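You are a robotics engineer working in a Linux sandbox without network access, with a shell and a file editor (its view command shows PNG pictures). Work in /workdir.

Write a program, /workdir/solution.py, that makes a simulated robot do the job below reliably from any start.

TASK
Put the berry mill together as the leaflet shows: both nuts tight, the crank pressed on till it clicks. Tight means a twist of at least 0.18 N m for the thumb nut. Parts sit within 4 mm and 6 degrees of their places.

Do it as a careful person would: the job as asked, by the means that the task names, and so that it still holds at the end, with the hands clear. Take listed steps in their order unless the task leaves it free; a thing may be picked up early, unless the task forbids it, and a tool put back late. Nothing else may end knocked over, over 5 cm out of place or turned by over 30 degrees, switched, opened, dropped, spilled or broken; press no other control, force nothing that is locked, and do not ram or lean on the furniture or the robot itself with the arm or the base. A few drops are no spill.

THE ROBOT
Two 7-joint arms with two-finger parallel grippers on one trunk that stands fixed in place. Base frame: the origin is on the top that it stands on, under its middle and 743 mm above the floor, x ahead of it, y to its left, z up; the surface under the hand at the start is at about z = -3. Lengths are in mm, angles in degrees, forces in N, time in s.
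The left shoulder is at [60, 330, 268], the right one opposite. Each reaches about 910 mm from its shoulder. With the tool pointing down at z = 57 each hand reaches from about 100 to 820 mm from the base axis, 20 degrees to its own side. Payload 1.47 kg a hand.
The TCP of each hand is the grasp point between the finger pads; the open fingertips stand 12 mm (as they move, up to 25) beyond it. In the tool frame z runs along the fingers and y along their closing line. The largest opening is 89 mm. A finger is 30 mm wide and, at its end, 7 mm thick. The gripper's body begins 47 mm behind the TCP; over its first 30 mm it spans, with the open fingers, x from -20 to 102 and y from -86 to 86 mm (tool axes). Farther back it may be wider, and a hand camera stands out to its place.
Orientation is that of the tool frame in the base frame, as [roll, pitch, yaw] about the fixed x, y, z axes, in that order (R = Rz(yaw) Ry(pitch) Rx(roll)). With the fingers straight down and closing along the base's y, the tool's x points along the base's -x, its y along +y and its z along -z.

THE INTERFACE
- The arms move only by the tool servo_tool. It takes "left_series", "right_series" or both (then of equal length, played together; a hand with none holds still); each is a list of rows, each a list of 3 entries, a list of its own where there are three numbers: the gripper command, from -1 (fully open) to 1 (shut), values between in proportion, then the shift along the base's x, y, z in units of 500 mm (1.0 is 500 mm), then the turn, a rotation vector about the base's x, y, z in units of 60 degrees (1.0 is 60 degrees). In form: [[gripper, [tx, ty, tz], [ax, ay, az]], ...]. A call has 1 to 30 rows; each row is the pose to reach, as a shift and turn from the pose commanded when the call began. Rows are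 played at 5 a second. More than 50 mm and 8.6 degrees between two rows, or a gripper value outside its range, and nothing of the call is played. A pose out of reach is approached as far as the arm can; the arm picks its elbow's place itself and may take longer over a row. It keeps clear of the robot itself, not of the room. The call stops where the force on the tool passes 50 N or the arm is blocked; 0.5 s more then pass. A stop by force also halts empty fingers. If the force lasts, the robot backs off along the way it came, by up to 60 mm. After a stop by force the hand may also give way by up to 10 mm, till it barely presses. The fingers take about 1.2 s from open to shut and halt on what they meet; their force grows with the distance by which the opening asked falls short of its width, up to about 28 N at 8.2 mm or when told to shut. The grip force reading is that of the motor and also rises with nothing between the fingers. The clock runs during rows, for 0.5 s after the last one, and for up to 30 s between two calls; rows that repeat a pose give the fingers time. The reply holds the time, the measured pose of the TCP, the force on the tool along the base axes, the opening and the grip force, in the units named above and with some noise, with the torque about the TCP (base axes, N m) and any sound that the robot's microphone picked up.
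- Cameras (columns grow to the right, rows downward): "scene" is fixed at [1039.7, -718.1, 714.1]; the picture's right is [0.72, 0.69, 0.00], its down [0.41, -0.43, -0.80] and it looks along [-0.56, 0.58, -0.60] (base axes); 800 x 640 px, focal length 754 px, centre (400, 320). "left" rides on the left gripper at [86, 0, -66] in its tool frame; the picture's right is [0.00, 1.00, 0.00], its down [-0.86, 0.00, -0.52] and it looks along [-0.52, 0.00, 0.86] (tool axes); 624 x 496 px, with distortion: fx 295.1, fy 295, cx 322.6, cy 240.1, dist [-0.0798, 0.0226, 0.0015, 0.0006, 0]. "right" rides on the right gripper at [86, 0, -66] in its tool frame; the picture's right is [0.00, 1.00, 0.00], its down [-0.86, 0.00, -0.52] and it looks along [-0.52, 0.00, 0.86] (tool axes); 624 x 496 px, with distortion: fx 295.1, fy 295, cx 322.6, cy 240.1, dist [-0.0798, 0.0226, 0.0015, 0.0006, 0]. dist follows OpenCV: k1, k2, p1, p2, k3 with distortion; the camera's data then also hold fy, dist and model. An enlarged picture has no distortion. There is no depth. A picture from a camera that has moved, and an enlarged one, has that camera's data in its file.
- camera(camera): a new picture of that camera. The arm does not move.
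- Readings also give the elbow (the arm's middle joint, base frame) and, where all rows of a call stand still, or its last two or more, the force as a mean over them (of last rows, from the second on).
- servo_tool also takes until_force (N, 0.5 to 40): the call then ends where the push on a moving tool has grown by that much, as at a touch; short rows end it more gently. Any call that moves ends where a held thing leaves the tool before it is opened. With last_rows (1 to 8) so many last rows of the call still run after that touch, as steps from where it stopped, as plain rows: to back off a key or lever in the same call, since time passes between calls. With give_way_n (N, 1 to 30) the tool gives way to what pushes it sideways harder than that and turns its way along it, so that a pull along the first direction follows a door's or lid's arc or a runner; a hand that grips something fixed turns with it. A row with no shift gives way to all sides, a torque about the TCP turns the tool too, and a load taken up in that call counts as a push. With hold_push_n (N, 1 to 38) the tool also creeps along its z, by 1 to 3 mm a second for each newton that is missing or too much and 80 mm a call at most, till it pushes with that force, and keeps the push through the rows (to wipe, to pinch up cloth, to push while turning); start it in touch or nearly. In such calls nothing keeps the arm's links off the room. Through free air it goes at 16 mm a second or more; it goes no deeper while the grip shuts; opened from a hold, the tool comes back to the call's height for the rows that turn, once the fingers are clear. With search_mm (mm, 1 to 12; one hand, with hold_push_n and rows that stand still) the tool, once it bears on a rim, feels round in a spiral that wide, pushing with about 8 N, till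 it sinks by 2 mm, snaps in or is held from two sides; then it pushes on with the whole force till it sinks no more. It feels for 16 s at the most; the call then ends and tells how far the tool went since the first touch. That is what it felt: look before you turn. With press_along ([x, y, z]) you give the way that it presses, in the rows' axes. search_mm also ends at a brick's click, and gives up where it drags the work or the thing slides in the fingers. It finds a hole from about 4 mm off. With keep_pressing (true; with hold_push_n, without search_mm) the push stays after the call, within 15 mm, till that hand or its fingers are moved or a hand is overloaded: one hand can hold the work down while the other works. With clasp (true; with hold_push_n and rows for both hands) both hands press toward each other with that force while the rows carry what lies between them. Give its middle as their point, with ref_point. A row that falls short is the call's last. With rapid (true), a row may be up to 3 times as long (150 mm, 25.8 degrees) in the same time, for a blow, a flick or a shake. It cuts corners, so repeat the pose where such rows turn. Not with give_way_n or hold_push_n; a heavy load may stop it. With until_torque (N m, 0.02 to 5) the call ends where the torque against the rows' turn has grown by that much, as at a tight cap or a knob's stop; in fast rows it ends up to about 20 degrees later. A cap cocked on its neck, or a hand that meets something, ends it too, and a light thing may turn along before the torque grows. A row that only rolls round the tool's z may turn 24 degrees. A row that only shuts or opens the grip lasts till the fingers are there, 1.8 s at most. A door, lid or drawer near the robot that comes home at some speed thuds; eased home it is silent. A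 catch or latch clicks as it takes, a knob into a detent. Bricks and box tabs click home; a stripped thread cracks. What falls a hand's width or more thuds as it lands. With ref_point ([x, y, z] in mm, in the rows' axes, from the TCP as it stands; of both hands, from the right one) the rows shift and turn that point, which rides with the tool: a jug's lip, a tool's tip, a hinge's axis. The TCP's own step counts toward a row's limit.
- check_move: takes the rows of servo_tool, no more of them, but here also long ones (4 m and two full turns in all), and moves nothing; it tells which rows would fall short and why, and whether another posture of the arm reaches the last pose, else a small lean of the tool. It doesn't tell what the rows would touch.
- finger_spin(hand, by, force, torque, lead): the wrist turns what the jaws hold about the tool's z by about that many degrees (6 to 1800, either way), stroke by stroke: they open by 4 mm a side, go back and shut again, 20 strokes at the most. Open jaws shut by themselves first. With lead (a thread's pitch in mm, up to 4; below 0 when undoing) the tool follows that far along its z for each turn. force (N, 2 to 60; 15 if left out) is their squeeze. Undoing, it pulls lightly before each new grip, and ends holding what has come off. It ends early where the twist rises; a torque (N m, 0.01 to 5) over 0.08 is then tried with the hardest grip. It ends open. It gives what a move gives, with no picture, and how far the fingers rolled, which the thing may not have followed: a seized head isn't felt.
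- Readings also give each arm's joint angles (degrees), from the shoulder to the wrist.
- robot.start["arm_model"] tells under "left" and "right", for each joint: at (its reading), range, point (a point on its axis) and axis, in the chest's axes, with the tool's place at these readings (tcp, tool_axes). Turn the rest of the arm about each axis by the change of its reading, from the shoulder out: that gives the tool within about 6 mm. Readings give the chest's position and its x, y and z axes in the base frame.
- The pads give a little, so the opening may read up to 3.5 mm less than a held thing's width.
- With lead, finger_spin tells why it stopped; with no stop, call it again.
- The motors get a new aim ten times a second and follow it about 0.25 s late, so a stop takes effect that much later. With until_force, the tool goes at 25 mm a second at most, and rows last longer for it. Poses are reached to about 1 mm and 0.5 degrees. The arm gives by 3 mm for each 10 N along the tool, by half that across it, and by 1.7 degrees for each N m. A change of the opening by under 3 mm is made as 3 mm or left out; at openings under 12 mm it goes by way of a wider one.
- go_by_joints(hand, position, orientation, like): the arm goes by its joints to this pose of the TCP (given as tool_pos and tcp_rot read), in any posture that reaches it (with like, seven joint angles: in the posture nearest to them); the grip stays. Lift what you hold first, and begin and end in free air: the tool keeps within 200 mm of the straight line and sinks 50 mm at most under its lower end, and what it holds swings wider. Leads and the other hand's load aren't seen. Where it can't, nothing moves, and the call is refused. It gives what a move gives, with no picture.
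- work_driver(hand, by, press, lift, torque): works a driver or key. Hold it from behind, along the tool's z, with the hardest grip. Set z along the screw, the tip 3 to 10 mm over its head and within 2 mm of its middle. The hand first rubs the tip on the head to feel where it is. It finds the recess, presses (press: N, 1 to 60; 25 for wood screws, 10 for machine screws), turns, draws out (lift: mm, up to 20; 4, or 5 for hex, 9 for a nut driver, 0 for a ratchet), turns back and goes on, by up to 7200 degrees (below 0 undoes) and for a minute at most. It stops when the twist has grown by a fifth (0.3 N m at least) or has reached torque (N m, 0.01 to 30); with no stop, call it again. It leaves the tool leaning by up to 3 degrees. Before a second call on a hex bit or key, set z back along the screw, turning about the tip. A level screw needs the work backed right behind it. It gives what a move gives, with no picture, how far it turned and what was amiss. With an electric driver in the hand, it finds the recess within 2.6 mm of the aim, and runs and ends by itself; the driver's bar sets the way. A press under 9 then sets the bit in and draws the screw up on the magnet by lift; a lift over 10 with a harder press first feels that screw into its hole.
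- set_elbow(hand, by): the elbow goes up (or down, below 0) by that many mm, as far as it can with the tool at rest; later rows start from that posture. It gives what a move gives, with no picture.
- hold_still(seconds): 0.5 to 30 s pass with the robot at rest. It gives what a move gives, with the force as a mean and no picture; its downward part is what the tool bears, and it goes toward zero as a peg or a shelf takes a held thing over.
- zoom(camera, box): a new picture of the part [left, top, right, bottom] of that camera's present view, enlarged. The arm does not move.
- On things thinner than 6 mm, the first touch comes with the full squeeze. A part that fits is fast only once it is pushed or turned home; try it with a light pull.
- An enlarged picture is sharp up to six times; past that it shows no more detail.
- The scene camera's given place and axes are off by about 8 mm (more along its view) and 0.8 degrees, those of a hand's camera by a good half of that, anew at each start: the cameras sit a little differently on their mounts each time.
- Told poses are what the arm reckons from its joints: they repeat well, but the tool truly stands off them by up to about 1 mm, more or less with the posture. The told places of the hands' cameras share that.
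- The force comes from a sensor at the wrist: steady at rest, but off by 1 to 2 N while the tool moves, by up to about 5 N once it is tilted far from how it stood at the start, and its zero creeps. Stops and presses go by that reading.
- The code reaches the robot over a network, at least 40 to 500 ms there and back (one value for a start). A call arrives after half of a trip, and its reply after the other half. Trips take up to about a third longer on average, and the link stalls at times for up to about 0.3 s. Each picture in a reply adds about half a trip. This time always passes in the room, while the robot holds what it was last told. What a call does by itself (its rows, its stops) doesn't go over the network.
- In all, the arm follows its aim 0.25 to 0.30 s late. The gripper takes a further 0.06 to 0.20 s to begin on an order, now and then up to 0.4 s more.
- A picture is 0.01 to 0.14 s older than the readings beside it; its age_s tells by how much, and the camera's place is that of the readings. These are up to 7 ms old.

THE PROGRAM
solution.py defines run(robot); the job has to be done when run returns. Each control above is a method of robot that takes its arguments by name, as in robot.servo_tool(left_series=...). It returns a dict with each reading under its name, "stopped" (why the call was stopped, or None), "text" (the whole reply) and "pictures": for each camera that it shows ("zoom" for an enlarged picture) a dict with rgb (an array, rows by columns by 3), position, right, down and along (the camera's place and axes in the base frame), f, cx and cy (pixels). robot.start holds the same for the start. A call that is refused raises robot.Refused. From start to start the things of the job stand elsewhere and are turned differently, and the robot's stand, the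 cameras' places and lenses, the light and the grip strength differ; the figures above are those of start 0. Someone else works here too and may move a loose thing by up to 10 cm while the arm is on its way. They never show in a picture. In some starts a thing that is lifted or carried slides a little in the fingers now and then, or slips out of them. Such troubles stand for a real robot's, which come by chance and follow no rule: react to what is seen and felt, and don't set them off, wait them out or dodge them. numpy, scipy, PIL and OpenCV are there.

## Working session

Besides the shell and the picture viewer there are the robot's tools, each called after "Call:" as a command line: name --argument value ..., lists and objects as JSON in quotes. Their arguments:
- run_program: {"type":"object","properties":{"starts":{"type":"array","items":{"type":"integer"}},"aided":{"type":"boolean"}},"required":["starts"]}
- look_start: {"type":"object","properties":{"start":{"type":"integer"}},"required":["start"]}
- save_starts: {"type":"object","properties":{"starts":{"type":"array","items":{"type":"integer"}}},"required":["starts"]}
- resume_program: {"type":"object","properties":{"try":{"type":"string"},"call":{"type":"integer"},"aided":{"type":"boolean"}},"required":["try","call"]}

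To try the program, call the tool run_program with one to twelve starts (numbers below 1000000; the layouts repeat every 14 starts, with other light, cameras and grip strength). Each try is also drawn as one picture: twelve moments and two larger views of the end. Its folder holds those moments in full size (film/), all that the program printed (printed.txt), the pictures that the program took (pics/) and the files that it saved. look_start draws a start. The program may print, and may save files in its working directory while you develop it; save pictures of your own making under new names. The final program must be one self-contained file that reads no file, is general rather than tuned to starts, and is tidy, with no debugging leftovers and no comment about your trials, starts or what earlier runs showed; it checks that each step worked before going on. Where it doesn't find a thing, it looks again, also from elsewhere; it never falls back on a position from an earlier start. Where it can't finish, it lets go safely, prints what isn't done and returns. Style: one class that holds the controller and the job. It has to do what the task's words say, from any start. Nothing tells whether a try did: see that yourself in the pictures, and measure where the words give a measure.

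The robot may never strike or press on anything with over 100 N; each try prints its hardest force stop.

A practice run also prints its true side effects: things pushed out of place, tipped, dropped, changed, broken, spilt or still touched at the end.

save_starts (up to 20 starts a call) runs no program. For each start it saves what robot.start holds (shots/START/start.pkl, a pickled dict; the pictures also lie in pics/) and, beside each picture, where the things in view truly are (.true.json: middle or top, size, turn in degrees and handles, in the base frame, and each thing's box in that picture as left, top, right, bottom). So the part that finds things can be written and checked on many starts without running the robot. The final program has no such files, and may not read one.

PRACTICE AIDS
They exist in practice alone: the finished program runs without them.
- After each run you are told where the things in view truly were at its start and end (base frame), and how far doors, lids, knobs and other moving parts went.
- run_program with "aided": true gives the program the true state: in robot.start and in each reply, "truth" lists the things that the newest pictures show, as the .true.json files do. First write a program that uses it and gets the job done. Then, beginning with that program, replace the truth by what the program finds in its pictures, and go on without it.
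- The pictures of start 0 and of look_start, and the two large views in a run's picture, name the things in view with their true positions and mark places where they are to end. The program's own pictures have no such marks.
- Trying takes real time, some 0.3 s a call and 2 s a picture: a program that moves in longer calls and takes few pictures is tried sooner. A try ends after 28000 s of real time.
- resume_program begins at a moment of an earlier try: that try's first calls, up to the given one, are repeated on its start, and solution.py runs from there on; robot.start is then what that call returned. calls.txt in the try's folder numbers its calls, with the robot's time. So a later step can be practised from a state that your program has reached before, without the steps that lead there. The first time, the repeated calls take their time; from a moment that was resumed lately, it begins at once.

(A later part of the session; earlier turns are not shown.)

```bash
cd /workdir && wc -l src/*.py && cat src/e_see.py
```

```text
    24 src/_x.py
    83 src/a_head.py
   119 src/b_solid.py
   160 src/c_parts.py
   233 src/d_arm.py
    35 src/e1.py
   395 src/e_see.py
   393 src/f_look.py
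   293 src/g_motion.py
   249 src/h_handle.py
   299 src/i_job.py
     1 src/x0.py
    43 src/x1.py
    15 src/x10.py
     3 src/x11.py
    16 src/x12.py
    17 src/x2.py
    32 src/x3.py
    21 src/x4.py
    23 src/x5.py
    28 src/x6.py
    14 src/x7.py
    22 src/x8.py
     5 src/x9.py
    13 src/x_chaos.py
    62 src/x_dev.py
    19 src/x_exp.py
   105 src/x_log.py
    43 src/xb.py
    47 src/xk.py
     4 src/z_run.py
  2816 total
# ------------------------------------------------------------------ seeing

# The stuffs' colours against the table's, as log(R/G), log(B/G), log(brightness): middles, then spreads.
COLOURS = np.array([
    (0.00, 0.00, -0.05, 0.03, 0.035, 0.45), (0.82, -0.03, -0.80, 0.19, 0.25, 0.55),
    (0.34, -0.21, 0.00, 0.07, 0.11, 0.40), (0.31, -0.58, -0.15, 0.09, 0.25, 0.50),
    (0.09, 0.17, -0.85, 0.05, 0.08, 0.35), (0.125, 0.09, 0.35, 0.04, 0.08, 0.35),
    (-0.08, 0.46, -0.25, 0.09, 0.11, 0.45), (0.10, 0.13, 0.20, 0.05, 0.07, 0.60),
    (0.29, -0.05, -0.36, 0.055, 0.09, 0.30), (0.09, 0.17, -0.85, 0.05, 0.08, 0.45)], np.float32)
WIDE_REACHES = (16, 12, 8, 6, 4, 3, 2)
FINE = 2000  # pictures are kept as whole numbers, in so many steps to the unit


def make_view(camera, picture, mount, balls):
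    """An undistorted picture with its camera's pose, and the depth at which the robot's balls cover it."""
    told = pose(picture["position"], np.array([picture["right"], picture["down"], picture["along"]]).T)
    rgb = picture["rgb"].astype(np.float32)
    level = np.log(cv2.GaussianBlur(rgb, (0, 0), 1.0) + 6)
    tint = np.dstack([level[..., 0] - level[..., 1], level[..., 2] - level[..., 1], level.mean(2)])
    view = Record(camera=camera, told=told, place=told @ mount, f=picture["f"], table=None,
                  centre=np.array([picture["cx"], picture["cy"]]) - 0.5, size=np.array(rgb.shape[1::-1]),
                  tint=np.int16(FINE * tint), smooth=np.int16(FINE * cv2.GaussianBlur(np.sqrt(rgb), (0, 0), 0.8)),
                  robot=np.full(rgb.shape[:2], 30000, np.int16))
    centres = apply(inverse(view.place), balls[:, :3])
    for i in np.argsort(-centres[:, 2]):
        radius = balls[i, 3] + 0.015 * np.linalg.norm(centres[i])
        rim = centres[i] + circle(radius, sides=10) @ across(centres[i])[:2]
        if rim[:, 2].min() > 3:
            outline = np.clip(project(view, rim), -2e4, 2e4).astype(np.int32)
            cv2.fillConvexPoly(view.robot, outline, float(centres[i, 2] - balls[i, 3] / 2))
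    return view


def across(direction):
    """Three unit rows: two across the direction and one along it."""
    along = unit(np.asarray(direction, float))
    first = unit(np.cross(along, X if abs(along[0]) < 0.8 else Y))
    return np.array([first, np.cross(along, first), along])


def project(view, local):
    return local[..., :2] / np.maximum(local[..., 2:], 1e-3) * view.f + view.centre


def rays_to(view, spots):
    return np.c_[(spots - view.centre) / view.f, np.ones(len(spots))]


def pick(image, spots):
    """The image's values at the spots, (..., 2)."""
    flat = spots.reshape(-1, 2).astype(np.float32)
    rows = np.resize(flat, (len(flat) // 1000 + 1, 1000, 2))
    values = cv2.remap(image, rows, None, cv2.INTER_LINEAR, borderMode=cv2.BORDER_REPLICATE) / np.float32(FINE)
    return values.reshape(-1, *image.shape[2:])[:len(flat)].reshape(*spots.shape[:-1], *image.shape[2:])


def in_sight(view, local, border=2):
    """Which points, in the camera's frame, lie in the picture and are not behind the robot."""
    spots = project(view, local)
    within = ((spots > border) & (spots < view.size - 1 - border)).all(-1) & (local[..., 2] > 20)
    columns, rows = np.clip(np.round(spots), 0, view.size - 1).astype(int).T
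    return within & (view.robot[rows, columns] > local[..., 2])


def table_tint(view, table):
    """The greenest of the common colours where the view meets the table top, or None."""
    local = apply(inverse(view.place), plan_grid((400, 0, table), 75, 8.0))
    tint = pick(view.tint, project(view, local))[in_sight(view, local)]
    if len(tint) < 300:
        return None
    counts, reds, blues = np.histogram2d(tint[:, 0], tint[:, 1], 80, ((-0.5, 0.3), (-0.7, 0.1)))
    counts = ndimage.gaussian_filter(counts, 1.5)
    peaks = np.argwhere((counts == ndimage.maximum_filter(counts, 7)) & (counts > 0.2 * counts.max()))
    red, blue = min(peaks, key=lambda peak: 2 * peak[0] + peak[1])
    return np.median(tint[np.hypot(tint[:, 0] - reds[red], tint[:, 1] - blues[blue]) < 0.05], axis=0)


def likeness(view, spots, shade=0.0):
    """For each spot and stuff, how well the colour suits it: 1 for the stuff that it suits best."""
    tint = pick(view.tint, spots) - (view.table - shade * Z).astype(np.float32)
    misfit = (((tint[..., None, :] - COLOURS[:, :3]) / COLOURS[:, 3:]) ** 2).sum(-1)
    return np.exp((misfit.min(-1, keepdims=True) - misfit) / 5).astype(np.float32)


def plan_grid(middle, half, step):
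    """A level square of (2 half + 1)^2 points, x in the outer order."""
    line = np.arange(-half, half + 1) * step
    return np.stack(np.meshgrid(line, line, [0.0], indexing="ij"), -1).reshape(-1, 3) + middle


def plan_view(view, grid, bodies):
    """The picture laid onto a grid: likenesses (n, n, stuffs) and where neither robot nor bodies show."""
    side, local = int(np.sqrt(len(grid))), apply(inverse(view.place), grid)
    seen, origin = in_sight(view, local), view.place[:3, 3]
    colours = np.zeros((len(grid), len(COLOURS)), np.float32)
    colours[seen] = likeness(view, project(view, local[seen]))
    covered = np.zeros(len(grid), bool)
    covered[seen] = cast(bodies, origin, grid[seen] - origin)[3] >= 0
    seen = seen.reshape(side, side) & ~ndimage.binary_dilation(covered.reshape(side, side))
    return colours.reshape(side, side, -1) * seen[..., None], seen.astype(np.float32)


def table_outline(views, table):
    """The convex outline of the table top, as far as the views show it."""
    grid = plan_grid((350, 0, table), 110, 10.0)
    green = np.max([ndimage.binary_opening(plan_view(view, grid, ())[0][..., TABLE] > 0.9) for view in views], 0)
    patches = ndimage.label(ndimage.binary_opening(green, iterations=2))[0].ravel()
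    sizes = np.bincount(patches, patches > 0)
    return cv2.convexHull(grid[sizes[patches] > 0.2 * sizes.max(), :2].astype(np.float32))


def inside(outline, spot):
    """How far the spot lies inside the outline; below 0 outside."""
    return cv2.pointPolygonTest(outline, (float(spot[0]), float(spot[1])), True)


def likely_spots(views, shape, bodies, middle, reach):
    """Places where the views show a patch of the shape's main stuff amid the table, the best first."""
    step = max(shape.radius / 8, reach / 150)
    grid = plan_grid(middle, int(reach / step), step)
    total, weight, size = 0.0, 0.5, shape.radius / step
    for view in views:
        colours, seen = plan_view(view, grid, bodies)
        near, wide = (ndimage.gaussian_filter(seen, share * size) for share in (0.35, 1.1))
        patch = ndimage.gaussian_filter(colours[..., shape.stuff[0]], 0.35 * size)
        table = ndimage.gaussian_filter(colours[..., TABLE], 1.1 * size) / np.maximum(wide, 0.1)
        total, weight = total + patch * np.minimum(table * 2, 1), weight + near
    score = total / weight
    peaks = np.flatnonzero((score == ndimage.maximum_filter(score, int(size) + 2)) & (score > 0.06))
    return grid[peaks[np.argsort(-score.ravel()[peaks])]]


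def match(views, shape, places, slack, bodies):
    """Slides the shape, in each of the places, up to `slack` over the table; the best score and place."""
    step, half = shape.radius / 13, 22
    middle, spare = np.mean([apply(place, shape.middle) for place in places], axis=0), int(slack / step) + 1
    inner, side = plan_grid(middle, half, step), 2 * half + 1
    laid = [(view, *plan_view(view, plan_grid(middle, half + spare, step), bodies)) for view in views]
    worth = [seen[half:-half, half:-half].mean() * unit(view.place[:3, 3] - middle)[2] for view, _, seen in laid]
    laid = [laid[i] for i in np.argsort(worth)[::-1][:3]]
    main, best = shape.stuff[0], (0.0, places[0])
    for place in places:
        suits, asked = 0.0, 0.0
        for view, colours, seen in laid:
            origin = view.place[:3, 3]
            _, _, stuff, owner = (array.reshape(side, side, -1)[..., 0]
                                  for array in cast([(shape, place)], origin, inner - origin))
            body = owner >= 0
            ring = ndimage.binary_dilation(body, iterations=2) & ~body
            foreign = np.maximum(colours[..., main], 0.6 * (seen - colours[..., TABLE]))
            asked = asked + slide(foreign, ring) + 0.15 * body.sum() / len(laid)
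            for each in np.unique(stuff[body]):
                patch = (stuff == each) * (body.sum() / (stuff == each).sum()) ** 0.25
                suits, asked = suits + slide(colours[..., each], patch), asked + slide(seen, patch)
        score = suits / (asked + 1e-6) * 1.15
        if score.max() > best[0]:
            offset = (np.array(np.unravel_index(score.argmax(), score.shape)) - spare) * step
            best = float(score.max()), moved(place, (*offset, 0))
    return best


def slide(image, template):
    return cv2.matchTemplate(np.ascontiguousarray(image), template.astype(np.float32), cv2.TM_CCORR)


def resting(shape, down, yaw, spot, table):
    """The shape lying on the table with its side `down` below and its middle over the spot."""
    rotation = Rotation.align_vectors([-Z], [down])[0].as_matrix()
    place = turn(Z, yaw) @ pose(rotation=rotation)
    middle = apply(place, shape.middle)
    return moved(place, (spot[0] - middle[0], spot[1] - middle[1], table - bottom(shape, place)))


def search(views, kind, shape, down, level, spot, bodies):
    """The best score and place for such a thing near the spot, lying on its side `down` at the level."""
    period = 360 / len(kind.twins) if abs(down[2]) == 1 else 360
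    places = [resting(shape, down, yaw, spot, level) for yaw in np.arange(0, period, 20)]
    score, place = match(views, shape, places, shape.radius * 0.7, bodies)
    if score < 0.25:
        return score, place
    return match(views, shape, [spun(shape, place, yaw) for yaw in range(-12, 13, 4)], shape.radius * 0.2, bodies)


def spun(shape, place, yaw):
    """The place turned about the upright through the shape's middle."""
    pivot = pose(apply(place, shape.middle))
    return pivot @ turn(Z, yaw) @ inverse(pivot) @ place


def find_leaflet(views, table, bodies):
    """The leaflet, from the notch that it cuts into the table and from its printed pictures: score and place."""
    step, half, spare = 10.0, 115, 30
    low = [plan_view(view, plan_grid((350, 0, table), half, step), bodies) for view in views]
    green = np.max([colours[..., TABLE] for colours, _ in low], axis=0)
    ground = 2 * green - np.max([seen for _, seen in low], axis=0)
    prints = {}
    for height, view in itertools.product(PRINTED, views):
        local = apply(inverse(view.place), plan_grid((350, 0, table + height), half, step))
        red = ((pick(view.tint, project(view, local))[:, 0] - view.table[0]) * in_sight(view, local)).reshape(green.shape)
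        ink, paper = ndimage.uniform_filter(1.0 * (red > 0.21), 3), 1.0 * (abs(red - 0.13) < 0.07)
        prints.setdefault(height, []).append((ink, ndimage.uniform_filter(paper, 2)))
    cells, best = plan_grid((0, 0, 0), spare, step), (-np.inf, None)
    for yaw in range(0, 360, 3):
        x, y, _ = apply(turn(Z, -yaw), cells).T.reshape(3, 2 * spare + 1, -1)

        def mean(inner, outer, near, far):
            area = (abs(x) >= inner) & (abs(x) < outer) & (y > near) & (y < far)
            return slide(ground, area / area.sum())

        def at(image, *offset):
            return np.roll(image, -np.round(apply(turn(Z, yaw), (*offset, 0))[:2] / step).astype(int), (0, 1))

        score = mean(0, 220, -136, -100) - mean(0, 200, -92, 0) + mean(222, 270, -110, -50) / 2
        for height, columns in PRINTED.items():
            marks = np.max([ink * at(paper, 52, 0) * at(paper, -52, 0) for ink, paper in prints[height]], axis=0)
            marks = ndimage.maximum_filter(marks, 2)
            score += 0.6 * sum(at(marks, column, 141 * height / 265 - 96) for column in columns)[spare:-spare, spare:-spare]
        if score.max() > best[0]:
            offset = (np.array(np.unravel_index(score.argmax(), score.shape)) - (half - spare)) * step
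            best = float(score.max()), shift(350 + offset[0], offset[1], table) @ turn(Z, yaw)
    return best


def find_table_end(views, leaflet, bodies):
    """The pose of the table's edge behind the leaflet: x runs along it and y away from the table."""
    grid = plan_grid((0, -150, 0), 170, 5.0)
    laid = [plan_view(view, apply(leaflet, grid), bodies) for view in views]
    green = ndimage.binary_opening(np.max([colours[..., TABLE] > 0.9 for colours, _ in laid], axis=0), iterations=2)
    beyond = np.max([seen for _, seen in laid], axis=0).astype(bool) & ~green
    border = grid[(green & ndimage.binary_dilation(ndimage.binary_opening(beyond, iterations=2))).ravel()]

    def sharpness(yaw):
        counts = [np.histogram(line, 400, (-1200, 1200))[0] * 1.0 for line in apply(turn(Z, -yaw), border).T[:2]]
        return (ndimage.gaussian_filter1d(counts, 1.0) ** 2).sum() * (1 - (yaw / 25) ** 2)

    square = turn(Z, max(np.arange(-12, 12.1, 0.5), key=sharpness))
    depth = apply(inverse(square), grid)[:, 1].reshape(green.shape)
    end = max(range(90, 131, 5), key=lambda end: (green.astype(float) - beyond)[(depth > 60) & (depth < end)].sum())
    return leaflet @ square @ shift(y=end)


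def edge_points(view, shape, local, others, spacing=6.0):
    """Points of the shape (at `local` in the camera's frame) on edges that should show, and their pixel normals."""
    front = (shape.normals @ inverse(local)[:3, 3] > shape.levels)[shape.faces]
    ends = shape.corners[shape.edges[(front[:, 0] != front[:, 1]) | (front[:, 0] & ~shape.smooth)]]
    spans = np.diff(project(view, apply(local, ends)), axis=1)[:, 0]
    counts = np.minimum(np.linalg.norm(spans, axis=1) / spacing + 0.7, 60).astype(int)
    share = np.concatenate([(np.arange(count) + 0.5) / max(count, 1) for count in counts])[:, None]
    ends, normals = np.repeat(ends, counts, 0), np.repeat(unit(spans)[:, ::-1] * (1, -1), counts, 0)
    points = ends[:, 0] * (1 - share) + ends[:, 1] * share
    shown = in_sight(view, apply(local, points), 6)
    points, normals = points[shown], normals[shown]
    spots = project(view, apply(local, points))
    bodies = [(shape, local)] + [(other_shape, inverse(view.place) @ place) for other_shape, place in others]
    rays = rays_to(view, np.vstack([spots, spots + 1.5 * normals, spots - 1.5 * normals]))
    depth, facing, stuff, _ = (np.split(array, 3) for array in cast(bodies, np.zeros(3), rays))
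    step = (stuff[1] != stuff[2]) | ((facing[1] * facing[2]).sum(1) < 0.9) | (abs(depth[1] - depth[2]) > 6)
    shown = step & (depth[0] > apply(local, points)[:, 2] - 0.8)
    return points[shown], normals[shown]


def edge_offsets(view, spots, normals, reach):
    """How far along each normal the most telling edge of the picture lies; nan where there is none."""
    steps = np.arange(-reach - 1, reach + 1.01, 0.5)
    lines = spots[:, None] + normals[:, None] * steps[:, None]
    profile = sum(pick(view.smooth, lines + normals[:, None, ::-1] * (side, -side)) for side in (-2, 0, 2)) / 3
    change = profile[:, 2:] - profile[:, :-2]
    slope = np.linalg.norm(change - 0.6 * change.mean(2, keepdims=True), axis=2)
    before, here, after, steps = slope[:, :-2], slope[:, 1:-1], slope[:, 2:], steps[2:-2]
    worth = np.where((here > before) & (here >= after), np.sqrt(here) * np.exp(-(steps / reach) ** 2), 0)
    best = np.arange(len(spots)), worth.argmax(1)
    bend = np.minimum(before[best] - 2 * here[best] + after[best], -1e-6)
    return np.where(worth[best] > 0.225, steps[best[1]] + 0.25 * (before[best] - after[best]) / bend, np.nan)


def fit_edges(views, shape, model, spreads, others=(), reaches=(9, 6, 4, 3, 2)):
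    """Adjusts numbers, each expected within its spread, till the shape at model(numbers, view), a pose in the
    camera's frame, lies on the pictures' edges. Returns them and the share of its edges that were found."""
    spreads, numbers, support = np.asarray(spreads, float), np.zeros(len(spreads)), 0.0
    for reach in reaches:
        pairs, asked = [], 0
        for view in views:
            local = model(numbers * spreads, view)
            points, normals = edge_points(view, shape, local, others)
            spots = project(view, apply(local, points))
            offsets = edge_offsets(view, spots, normals, reach) if len(points) else np.zeros(0)
            found, asked = np.isfinite(offsets), asked + len(points)
            pairs.append((view, points[found], normals[found], ((spots * normals).sum(1) + offsets)[found]))

        def misses(trial):
            return np.concatenate([(project(view, apply(model(trial * spreads, view), points)) * normals).sum(1) - at
                                   for view, points, normals, at in pairs])

        miss = misses(numbers)
        if len(miss) < 8:
            return numbers * spreads, 0.0
        rates = np.column_stack([(misses(numbers + 0.01 * axis) - miss) / 0.01 for axis in np.eye(len(numbers))])
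        step = np.zeros(len(numbers))
        for _ in range(6):
            weights = min(1, 60 * len(views) / len(miss)) / (1 + ((miss + rates @ step) / (reach / 3)) ** 2)
            step = -np.linalg.solve((rates.T * weights) @ rates + np.eye(len(step)), (rates.T * weights) @ miss + numbers)
        numbers, support = numbers + step, np.sum(abs(miss + rates @ step) < 1.5) / asked
    return numbers * spreads, support


def refine(views, shape, place, spreads, others=(), reaches=(9, 6, 4, 3, 2), pivot=None):
    """The place put right by the edges, free within the spreads along and about the pivot's axes; also the support."""
    pivot = pose(apply(place, shape.middle)) if pivot is None else pivot

    def placed(numbers):
        return pivot @ nudge(numbers) @ inverse(pivot) @ place

    numbers, support = fit_edges(views, shape, lambda numbers, view: inverse(view.place) @ placed(numbers),
                                 spreads, others, reaches)
    return placed(numbers), support


def agreement(view, shape, place, others=()):
    """How well the view's colours suit the shape at the place, and the share of the shape that it shows."""
    origin = view.place[:3, 3]
    middle = apply(place, shape.middle)
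    rays = plan_grid((0, 0, 0), 20, shape.radius / 18) @ across(middle - origin) + middle - origin
    depth, _, stuff, owner = cast([(shape, place)], origin, rays)
    rays, depth, stuff = rays[owner == 0], depth[owner == 0], stuff[owner == 0]
    local = (rays * depth[:, None]) @ view.place[:3, :3]
    shown = in_sight(view, local) & (cast(others, origin, rays)[0] > depth)
    if not shown.any():
        return 0.0, 0.0
    spots = project(view, local[shown])
    suits = np.maximum(likeness(view, spots), 0.8 * likeness(view, spots, shade=0.8))
    return suits[np.arange(len(spots)), stuff[shown]].mean(), shown.mean()


def nearest_views(views, spot, bodies):
    """The two views that show the spot largest, those of the hands before the fixed camera's."""
    clear = [view for view in views if in_sight(view, apply(inverse(view.place), [spot]), 8)[0]
             and cast(bodies, view.place[:3, 3], (spot - view.place[:3, 3])[None])[0][0] > 1]
    return sorted(clear, key=lambda view: (view.camera not in HANDS, np.linalg.norm(spot - view.place[:3, 3])))[:2]


def suitability(views, shape, place, others):
    """How well the colours suit the shape at the place, over all that the views show of it."""
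    suits, shown = np.array([agreement(view, shape, place, others) for view in views]).T
    return (suits @ shown) / (shown.sum() + 0.01)


def settle(views, shape, place, others, spread=6.0, level=True):
    """Fits a thing to the views that show it best: how well it suits, and its place.
    A level thing keeps its height and its tilt."""
    middle = apply(place, shape.middle)
    worth = np.array([agreement(view, shape, place, others)[1] * view.f / np.linalg.norm(middle - view.place[:3, 3])
                      * (1.0 if view.camera in HANDS else 0.2) for view in views])
    views = [views[i] for i in np.argsort(-worth)[:4] if worth[i] > 0.3 * worth.max()]
    if not views:
        return Record(rating=0.0, place=place)
    reaches = [reach for reach in WIDE_REACHES if reach <= max(worth.max() * spread * 1.5, 4)] + [2]
    spreads = (spread, spread, 0.3, 0.2, 0.2, spread) if level else np.full(6, spread)
    place, support = refine(views, shape, place, spreads, others, reaches)
    return Record(rating=support * suitability(views, shape, place, others), place=place)


def best_of(fits, margin=0.0):
    """The best of the fits; the first, unless another beats it by the margin."""
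    fits = list(fits)
    return max(fits, key=lambda fit: fit.rating + margin * (fit is fits[0]), default=Record(rating=0.0, place=None))


def track(views, shape, place, others, spread):
    """Fits a thing near the place where it was; where that suits poorly, also from places round about."""
    fit = settle(views, shape, place, others, spread)
    offsets = circle(5, sides=6) if fit.rating < 0.6 else ()
    return best_of([fit] + [settle(views, shape, moved(place, (x, y, 0)), others, spread) for x, y in offsets], 0.1)


def perch(views, shape, place, others):
    """Fits a thing that the first view shows at the place, but that may lie higher and askew on something."""
    ray = views[0].place[:3, 3] - apply(place, shape.middle)
    fits = [settle(views, shape, moved(place, lift * ray / ray[2]), others, 10, level=False) for lift in (3, 10, 18, 30)]
    again = settle(views, shape, best_of(fits).place, others, 10, level=False)
    return best_of([settle(views, shape, place, others), again] + fits, 0.12)


def fit_leaflet(views, guess, table, others):
    """The leaflet's place and scale, by its edges, and their support."""
    foot = moved(guess, (0, 0, table - guess[2, 3])) @ shift(y=-96)

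    def placed(numbers):
        return foot @ shift(*numbers[:2]) @ turn(Z, numbers[2]) @ shift(y=96 * (1 + numbers[3]))

    def model(numbers, view):
        local = inverse(view.place) @ placed(numbers)
        return pose(local[:3, 3] / (1 + numbers[3]), local[:3, :3])

    numbers, support = fit_edges(views, build(LEAFLET.solids[:1]), model, (10, 10, 3, 0.04), others, (12, 9, 6, 4, 3))
    return Record(place=placed(numbers), scale=1 + numbers[3], support=support)
```

```bash
cd /workdir && cat src/f_look.py
```

```text
    # ----------------------------------------------------------- looking

    def look(self, camera, target=None, radius=0.0):
        """An undistorted picture; with a target, enlarged to show that far around it."""
        lens = self.robot.start["pictures"][camera]
        size = np.array(lens["rgb"].shape[1::-1])
        low, high = np.zeros(2), size
        if target is not None:
            local = apply(inverse(self.camera(camera)), target)
            slope = local[:2] / max(local[2], 1)
            spot = slope * (1 - 0.06 * min(slope @ slope, 2)) * lens["f"] + (lens["cx"], lens["cy"])
            half = size * np.clip(lens["f"] * radius / max(local[2], 1) / size[1], 0.1, 0.5)
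            low = np.clip(spot - half, 0, size - 2 * half)
            high = low + 2 * half
        picture = self.call("zoom", camera=camera, box=[int(edge) for edge in (*low, *high)])["pictures"]["zoom"]
        robot = np.vstack([self.figure(hand, loaded=False) for hand in HANDS])
        view = make_view(camera, picture, self.mounts[camera], robot)
        if target is None and len(self.tints[camera]) < 7:
            tint = table_tint(view, self.table)
            self.tints[camera] += [] if tint is None else [tint]
        view.table = self.table_colour(camera)
        return view

    def look_at(self, hand, shape, place):
        return self.look(hand, apply(place, shape.middle), 1.2 * shape.radius + 50)

    def camera(self, hand):
        return self.tool(hand) @ CAMERA_MOUNT @ self.mounts[hand]

    def table_colour(self, camera):
        return np.median(self.tints[camera] or sum(self.tints.values(), []), axis=0)

    def viewpoints(self, hand, target, distance, headings, dips, screens):
        """Free poses from which the hand's camera sees the target past the screens, the easiest first."""
        options = []
        for heading, dip in itertools.product(headings, dips):
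            tool = looking_at(target, distance, heading, dip)
            eye = (tool @ CAMERA_MOUNT)[:3, 3]
            if (lowest(tool[None], self.gear(hand))[0] > self.floor
                    and cast(screens, eye, (target - eye)[None])[0][0] > 0.92):
                options.append(Record(chain=tool[None], opening=self.width(hand), cost=abs(dip - dips[0]) / 30))
        options = self.free_ways(hand, options, self.bodies(), 25)
        return sorted(options, key=lambda option: option.cost + self.effort(hand, option.joints[0]))

    def effort(self, hand, joints):
        return np.linalg.norm((joints - self.joints(hand)) * JOINT_WEIGHTS) / 150

    def go_to_see(self, hand, target, distance, headings=range(0, 360, 30), dips=STEEP_DIPS, screens=()):
        """Brings the hand's camera to bear on the target; tells whether that could be done."""
        for option in self.viewpoints(hand, np.asarray(target, float), distance, headings, dips, screens)[:2]:
            self.make_way_for(hand)
            if self.travel(hand, option.joints[0], needed=False):
                return True
        return False

    def hand_facing(self, shape, place, others):
        """A hand whose camera has a clear, close view of the shape at the place as it stands, or None."""
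        for hand in HANDS:
            ray = apply(place, shape.middle) - self.camera(hand)[:3, 3]
            if (np.linalg.norm(ray) < 480 and unit(ray)[2] < -0.7 and unit(ray) @ self.camera(hand)[:3, 2] > 0.75
                    and agreement(self.look_at(hand, shape, place), shape, place, others)[1] > 0.97):
                return hand
        return None

    def go_round(self, target, distance, dips, screens, hand=None):
        """Yields a hand that sees the target, each time from another side; one that is named first stays put."""
        used = []
        for _ in range(3):
            if used or hand is None:
                headings = [each for each in range(0, 360, 30) if all(abs(wrap(each - old)) > 55 for old in used)]
                hands = sorted(HANDS, key=lambda each: np.linalg.norm(target - shoulder(each)) + 500 * self.parked(each))
                hand = next((each for each in hands for more in (0, 60, 140)
                             if self.go_to_see(each, target, distance + more, headings, dips, screens)), None)
            if hand is None:
                return
            used.append(bearing(target - self.camera(hand)[:3, 3]))
            dips = LOW_DIPS
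            yield hand

    def sweep(self, hand, spots):
        """Adds overviews of the table around the spots, given for the right hand."""
        for x, y in spots:
            if self.go_to_see(hand, (x, y * SIDE[hand], self.table), 480):
                self.views.append(self.look(hand))

    # ---------------------------------------------------------- the room

    def find_room(self):
        """Finds the leaflet, and the wall that it stands against; the wrists turn for more views if need be."""
        things = self.bodies()[len(self.room):]
        for hand, angle in (*itertools.product(HANDS, (50, -100)), (None, 0)):
            score, place = find_leaflet(self.views, self.table, fixtures(self.table)[1:] + things)
            if score > 4.2 or self.leaflet:
                break
            if hand is None:
                raise RuntimeError("the leaflet is not to be seen")
            self.glide(hand, self.aim[hand] @ turn(Z, angle))
            self.views += [self.look(hand), self.look("scene")]
        guesses = [place] if self.leaflet is None else [
            start @ shift(y=back) for start in (place, self.leaflet.place) for back in (0, -35, -70)]
        self.leaflet = max((fit_leaflet(self.views, guess, self.table, things) for guess in guesses),
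                           key=lambda fit: fit.support)
        self.room = fixtures(self.table) + [(build(LEAFLET.solids, self.leaflet.scale), self.leaflet.place)]
        self.wall = find_table_end(self.views, self.leaflet.place, self.room[1:])
        taken_up = (apply(inverse(self.wall), self.first_figure[:, :3])[:, 1] + self.first_figure[:, 3]).max()
        self.room.append((build([box((-3000, 3000), (max(taken_up, 10), 900), (-5, 2000), WHITE)]), self.wall))
        self.outline = table_outline(self.views, self.table)
        for hand in HANDS:
            self.choose_rest(hand)

    # ------------------------------------------------------- calibrating

    def study_frame(self, hand):
        """Enlarged views of the frame from several sides and distances, and in several parts of the picture."""
        frame, studies = self.frame, []
        middle, facing = apply(frame.place, frame.shape.middle), bearing(frame.place[:3, 0])
        stands = [(35, 65, 250, 0), (125, 50, 330, 130), (215, 70, 450, -220), (305, 55, 260, 0)]
        spares = [(80, 70, 450, 200), (260, 70, 260, 0), (170, 60, 300, -100), (350, 60, 400, 150)]
        for number, (side, dip, distance, aside) in enumerate(stands + spares):
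            if number >= len(stands) and len(studies) >= len(stands):
                break
            target = middle + apply(turn(Z, facing + side), (0, aside, 0))
            if self.go_to_see(hand, target, distance, facing + side + np.array([0, 20, -20, 45, -45]), (dip, 60, 45)):
                self.views.append(self.look(hand))
                studies.append(self.look(hand, middle, 150))
        return studies

    def sightings(self, studies):
        """For each view that shows the frame well, where its corners lie in the picture."""
        frame, seen = self.frame, []
        for view in studies:
            turns = [spun(frame.shape, frame.place, yaw) for yaw in (-6, -3, 0, 3, 6)]
            rough = match([view], frame.shape, turns, 40, ())[1]
            ray = apply(rough, frame.shape.middle) - view.place[:3, 3]
            fits = [refine([view], frame.shape, start, (10, 10, 20, 1.5, 1.5, 3), reaches=WIDE_REACHES)
                    for start in [frame.place] + [moved(rough, share * ray) for share in (-0.04, 0, 0.04, 0.08)]]
            place, support = max(fits, key=lambda fit: fit[1])
            if support > 0.62:
                seen.append((view, project(view, apply(inverse(view.place) @ place, frame.shape.corners[::5]))))
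        if not all(sum(view.camera == hand for view, _ in seen) >= 2 for hand in HANDS):
            raise RuntimeError("the frame was not seen well enough")
        return seen

    def calibrate(self, studies, post=None):
        """Finds the hand cameras' true mounts, the mill's scale and the table's height from views of the frame
        and, once it has been felt, the height of its posts."""
        seen, start, corners = self.sightings(studies), self.frame.place, build(FRAME.solids).corners[::5]
        spreads = np.r_[30, 30, 10, 5, 0.05, np.tile((5, 5, 7, 0.6, 0.6, 0.6), 2)]

        def mount(numbers, hand):
            return nudge(numbers[5:].reshape(2, 6)[HANDS.index(hand)])

        def placed(numbers):
            return shift(*start[:2, 3]) @ shift(*numbers[:3]) @ turn(Z, bearing(start[:3, 0]) + numbers[3])

        def misses(numbers):
            scale = USUAL_SCALE + numbers[4]
            points = apply(placed(numbers), corners * scale)
            felt = 0.0 if post is None else numbers[2] + POST_HEIGHT * scale - post
            return np.concatenate([numbers / spreads / 2, np.full(20, 2 * felt)] + [
                (project(view, apply(inverse(view.told @ mount(numbers, view.camera)), points)) - spots).ravel() / 2
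                for view, spots in seen])

        numbers = optimize.least_squares(misses, np.zeros(len(spreads)), loss="soft_l1", x_scale=spreads).x
        self.mounts.update({hand: mount(numbers, hand) for hand in HANDS})
        self.table, self.scale = numbers[2], USUAL_SCALE + numbers[4]
        self.frame.place, self.frame.shape = placed(numbers), build(FRAME.solids, self.scale)
        for view in self.views + studies:
            view.place, view.table = view.told @ self.mounts[view.camera], self.table_colour(view.camera)

    def feel_post(self):
        """The height of the frame's posts, by a touch with the shut fingers."""
        tops = [self.frame.place @ self.sized(shift(x, y, POST_HEIGHT)) for x in (-62, 62) for y in (-43, 43)]
        touches = [top @ facing_down(heading) @ shift(z=-fingertip(0)) for top in tops for heading in range(0, 360, 45)]
        ways = [way for hand in HANDS for way in self.free_ways(hand, [
            Record(chain=np.array([moved(at, 75 * Z), moved(at, 28 * Z)]), opening=0.0, cost=2.0 * self.parked(hand))
            for at in touches], self.bodies())]
        hand = self.begin(cheapest(ways)).hand
        above = self.aim[hand]
        self.way_out[hand] = [above]
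        self.glide(hand, moved(above, -45 * Z))
        touched = self.touch(hand, moved(above, -100 * Z), speed=15, force=4)
        height = self.unloaded(hand)[2, 3] - fingertip(0)
        self.withdraw(hand)
        self.set_grip(hand, WIDEST)
        if not touched or abs(height - POST_HEIGHT * self.scale) > 22:
            raise RuntimeError("the frame's post was not where it was seen")
        return height

    # ------------------------------------------------------ finding things

    def add(self, kind, place, seat=None):
        self.things.append(Record(kind=kind, shape=build(kind.solids, self.scale), place=place, seat=seat,
                                  seats=None, grip=None, hold=None, lost=False, tried=[]))
        return self.things[-1]

    def place_at(self, thing, place):
        """Notes a thing's new place; what sits in the frame goes with it."""
        thing.place, thing.lost = place, False
        for part in self.mill() if thing is self.frame else ():
            part.place, part.lost = place @ self.sized(part.seat), False

    def right_way_round(self, kind, views, place):
        """Some things look nearly the same turned about; their marks tell which way they lie."""
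        if not kind.marks:
            return place
        marks, shape = build(kind.marks, self.scale), build(kind.solids, self.scale)
        return max((place, settle(views, shape, place @ turn(Z, 180), (), 3.0).place), key=lambda each: refine(
            views, marks, each, np.full(6, 0.3), [(shape, each)], (3, 2))[1])

    def candidates(self, kind, view, spot, level, faces, masks):
        """Fits of such a thing to the view, near the spot and lying on each of the faces, the best first."""
        shape, fits = build(kind.solids, self.scale), []
        for down, flips in faces:
            score, place = search([view], kind, shape, down, level, spot, masks)
            if score > 0.25:
                fit = settle([view], shape, place, self.scenery())
                fits.append(Record(rating=fit.rating * score ** 0.3, place=fit.place, flips=flips))
        return sorted(fits, key=lambda fit: -fit.rating)

    def guesses(self, kind, faces, refuted=()):
        """Places where the overviews show something like a thing of the kind, one for each spot, the best first."""
        shape, others, found = build(kind.solids, self.scale), self.scenery(), []
        level = self.table + shape.middle[2] - shape.corners[:, 2].min()
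        for spot in likely_spots(self.views, shape, others, (400, 0, level), 800):
            room = body_gaps(spot[None, None], [0.0], others)[0]
            if (len(found) < 7 and inside(self.outline, spot) > 0 and room > 6
                    and all(np.linalg.norm(spot - each) > 20 for each in refuted)):
                found.append(best_of(fit for view in nearest_views(self.views, spot, others)
                                     for fit in self.candidates(kind, view, spot, self.table, faces, others)))
                found[-1].rating *= min(1, 0.4 + room / 40)
        return [fit.place for fit in sorted(found, key=lambda fit: -fit.rating) if fit.rating > 0]

    def examine(self, kind, guess, disturbed):
        """Fits such a thing to a close view of a guessed place; to views from two sides if it may lie anyhow."""
        shape, others, views, fits = build(kind.solids, self.scale), self.scenery(), [], []
        middle, level = apply(guess, shape.middle), bottom(shape, guess)
        masks = [body for body in others if not disturbed or body[0].stuff[0] in (shape.stuff[0], ROBOT)]
        for hand in self.go_round(middle, 240 + shape.radius, STEEP_DIPS, others, self.hand_facing(shape, guess, others)):
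            views.append(self.look_at(hand, shape, fits[0].place if fits else guess))
            if fits:
                fits = [best_of(perch(views, shape, fit.place, others) for fit in fits)]
                break
            fits = [fit for fit in self.candidates(kind, views[0], middle, level, kind.faces, masks) if fit.rating > 0.12]
            if not fits or fits[0].rating > SURE and not (disturbed or fits[0].flips):
                break
        best = best_of(fits)
        if best.rating > FAIRLY_SURE:
            best.place = self.right_way_round(kind, views, best.place)
        return best

    def find(self, kind, last=None):
        """The place of a thing of the kind that is not yet known, or that is lost since it was at the last place."""
        shape, disturbed = build(kind.solids, self.scale), last is not None
        sweeps = [(hand, [last[:2, 3] * (1, SIDE[hand])]) for hand in sorted(HANDS, key=self.parked) if disturbed]
        sweeps += [(hand, spots) for spots in (OVERVIEWS, FURTHER_OVERVIEWS) for hand in HANDS]
        fits, refuted = [], []
        for hand, spots in [(None, [])] + sweeps:
            self.sweep(hand, spots)
            faces = [face for face in kind.faces if disturbed or hand or not face[1]]
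            guesses = self.guesses(kind, faces, refuted)[:3]
            refuted += [apply(guess, shape.middle) for guess in guesses]
            for guess in guesses[:1] + [last] * (disturbed and hand is None) + guesses[1:]:
                fits.append(self.examine(kind, guess, disturbed))
                if fits[-1].rating > SURE:
                    return fits[-1].place
            if hand and best_of(fits).rating > FAIRLY_SURE:
                return best_of(fits).place
        raise RuntimeError(f"the {kind.name} is not to be seen")

    def find_part(self, kind):
        place = self.find(kind)
        for part, offset in IN_CRADLE if kind is FULL_CRADLE else [(kind, np.eye(4))]:
            self.add(part, place @ self.sized(offset))

    def find_again(self, thing):
        """Looks for a thing that is not where it was believed to be."""
        last = thing.place
        if thing.seats and np.linalg.norm((last - self.frame.place)[:2, 3]) < 110:
            self.check_seat(thing)
            if not thing.lost:
                return
        for part in self.mill() if thing is self.frame else ():
            part.lost = True
        self.views = [self.look(camera) for camera in CAMERAS]
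        place = self.find(thing.kind, last)
        if thing is self.frame and apart(place, last)[1] > 90:
            place = place @ turn(Z, 180)
        self.place_at(thing, place)

    def look_around(self):
        self.views = [self.look(camera) for camera in CAMERAS[::-1]]
        self.find_room()
        for hand in HANDS[::-1]:
            self.sweep(hand, OVERVIEWS)
        self.find_room()

    def survey(self):
        """Finds the room, the frame and the loose parts, and calibrates the cameras on the way."""
        self.persist(self.look_around, attempts=2)
        self.floor = 150.0
        self.frame = self.add(FRAME, np.eye(4), seat=np.eye(4))
        self.persist(self.measure_mill, attempts=4)
        self.find_room()
        for kind in (HOPPER, PAN, FULL_CRADLE, CRANK, CAP, CAP, NUT, NUT):
            self.persist(self.find_part, kind, attempts=2)
        self.views, self.floor = [], self.table + 105

    def measure_mill(self):
        """Finds the frame and takes from it the mill's scale, the table's height and the cameras' mounts."""
        self.frame.lost, self.frame.seat = True, None
        try:
            guesses = self.guesses(FRAME, FRAME.faces)
            if not guesses:
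                raise RuntimeError("the frame is not to be seen")
            self.frame.place, self.frame.lost = guesses[0], False
            studies = [view for hand in sorted(HANDS, key=self.parked) for view in self.study_frame(hand)]
            self.calibrate(studies)
            self.frame.place = self.right_way_round(FRAME, studies, self.frame.place)
            self.calibrate(studies, self.feel_post())
        except RuntimeError:
            self.views = [self.look("scene")]
            for hand in HANDS:
                self.sweep(hand, OVERVIEWS + FURTHER_OVERVIEWS)
            raise
        finally:
            self.frame.lost, self.frame.seat = False, np.eye(4)

    # --------------------------------------------------- keeping track

    def sight(self, hand, thing, spread):
        """Puts a thing's place right by a close view, unless it is hidden; breaks off if it is not there."""
        view, others = self.look_at(hand, thing.shape, thing.place), self.scenery(thing)
        shown = agreement(view, thing.shape, thing.place, others)[1]
        fit = track([view], thing.shape, thing.place, others, spread)
        if shown > 0.2 and fit.rating < STILL_THERE:
            self.miss(thing, "is not where it was")
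        if shown > 0.2 or shown > 0.08 and fit.rating > SURE:
            self.place_at(thing, fit.place)

    def check_neighbours(self, hand):
        """Breaks off if a loose thing in view has left its place."""
        view = self.look(hand)
        for thing in self.loose():
            if thing is not self.load[hand]:
                suits, shown = agreement(view, thing.shape, thing.place, self.scenery(thing))
                if shown > 0.8 and suits < 0.25:
                    self.miss(thing, "has been moved")

    def check_hold(self, hand):
        """Sees how the part lies in the fingers now; breaks off if it is gone."""
        thing, tool = self.load[hand], self.tool(hand)
        view, others = self.look_at(hand, thing.shape, thing.place), self.scenery(thing)
        pads = tool @ shift(z=fingertip(self.width(hand)) - 8)
        fits = [refine([view], thing.shape, pads @ slip @ inverse(pads) @ thing.place, (3, 0.6, 3, 0.7, 4, 0.7),
                       others, WIDE_REACHES[1:], pads) for slip in SLIPS]
        place, support = max(fits, key=lambda fit: fit[1] - 0.004 * sum(apart(fit[0], thing.place)))
        if support * suitability([view], thing.shape, place, others) < STILL_THERE:
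            self.feel_hold(hand)
            raise RuntimeError(f"the {thing.kind.name} lies askew in the fingers")
        thing.place, thing.hold = place, inverse(tool) @ place

    def note_seated(self, thing):
        thing.seat = inverse(self.frame.place) @ thing.place
        thing.seat[:3, 3] /= self.scale

    def check_seat(self, thing, hand=None):
        """Tells whether a part sits in a seat that it was meant for, and notes where it is or that it is lost."""
        frame, kind, shape, views = self.frame, thing.kind, thing.shape, []
        thing.seat, thing.lost = None, True
        meant = frame.place @ self.sized(thing.seats[len(thing.seats) // 2])
        outward = unit(np.subtract(*kind.way[-2:])) * kind.play[:3]
        for camera in self.go_round(apply(meant, kind.grips[0].tips * self.scale), 230, LOW_DIPS, self.scenery(), hand):
            views.append(self.look_at(camera, shape, meant))
            fit = track(views, frame.shape, frame.place, self.scenery(frame), 2.0)
            if fit.rating > SURE:
                self.place_at(frame, fit.place)
            others = self.scenery(thing)
            goal = max((frame.place @ self.sized(seat) for seat in thing.seats), key=lambda goal: sum(
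                np.prod(agreement(view, shape, goal, others)) for view in views))
            snug = [refine(views, shape, goal @ pose(share * outward), kind.play, others, WIDE_REACHES[2:], goal)
                    for share in (0, 0.4, 0.8)]
            free = [refine(views, shape, moved(goal, lift * Z), (4, 4, 4, 5, 5, 5), others, WIDE_REACHES)
                    for lift in (0, 10, 20)]
            place, support = max(snug + [(place, support - 0.1) for place, support in free], key=lambda fit: fit[1])
            thing.lost = support * suitability(views, shape, place, others) < STILL_THERE
            if not thing.lost:
                thing.place = place
                if (abs(gap(np.eye(4), inverse(goal) @ place)) < np.maximum(kind.play, 3)).all():
                    self.note_seated(thing)
                    return True
        return False
```

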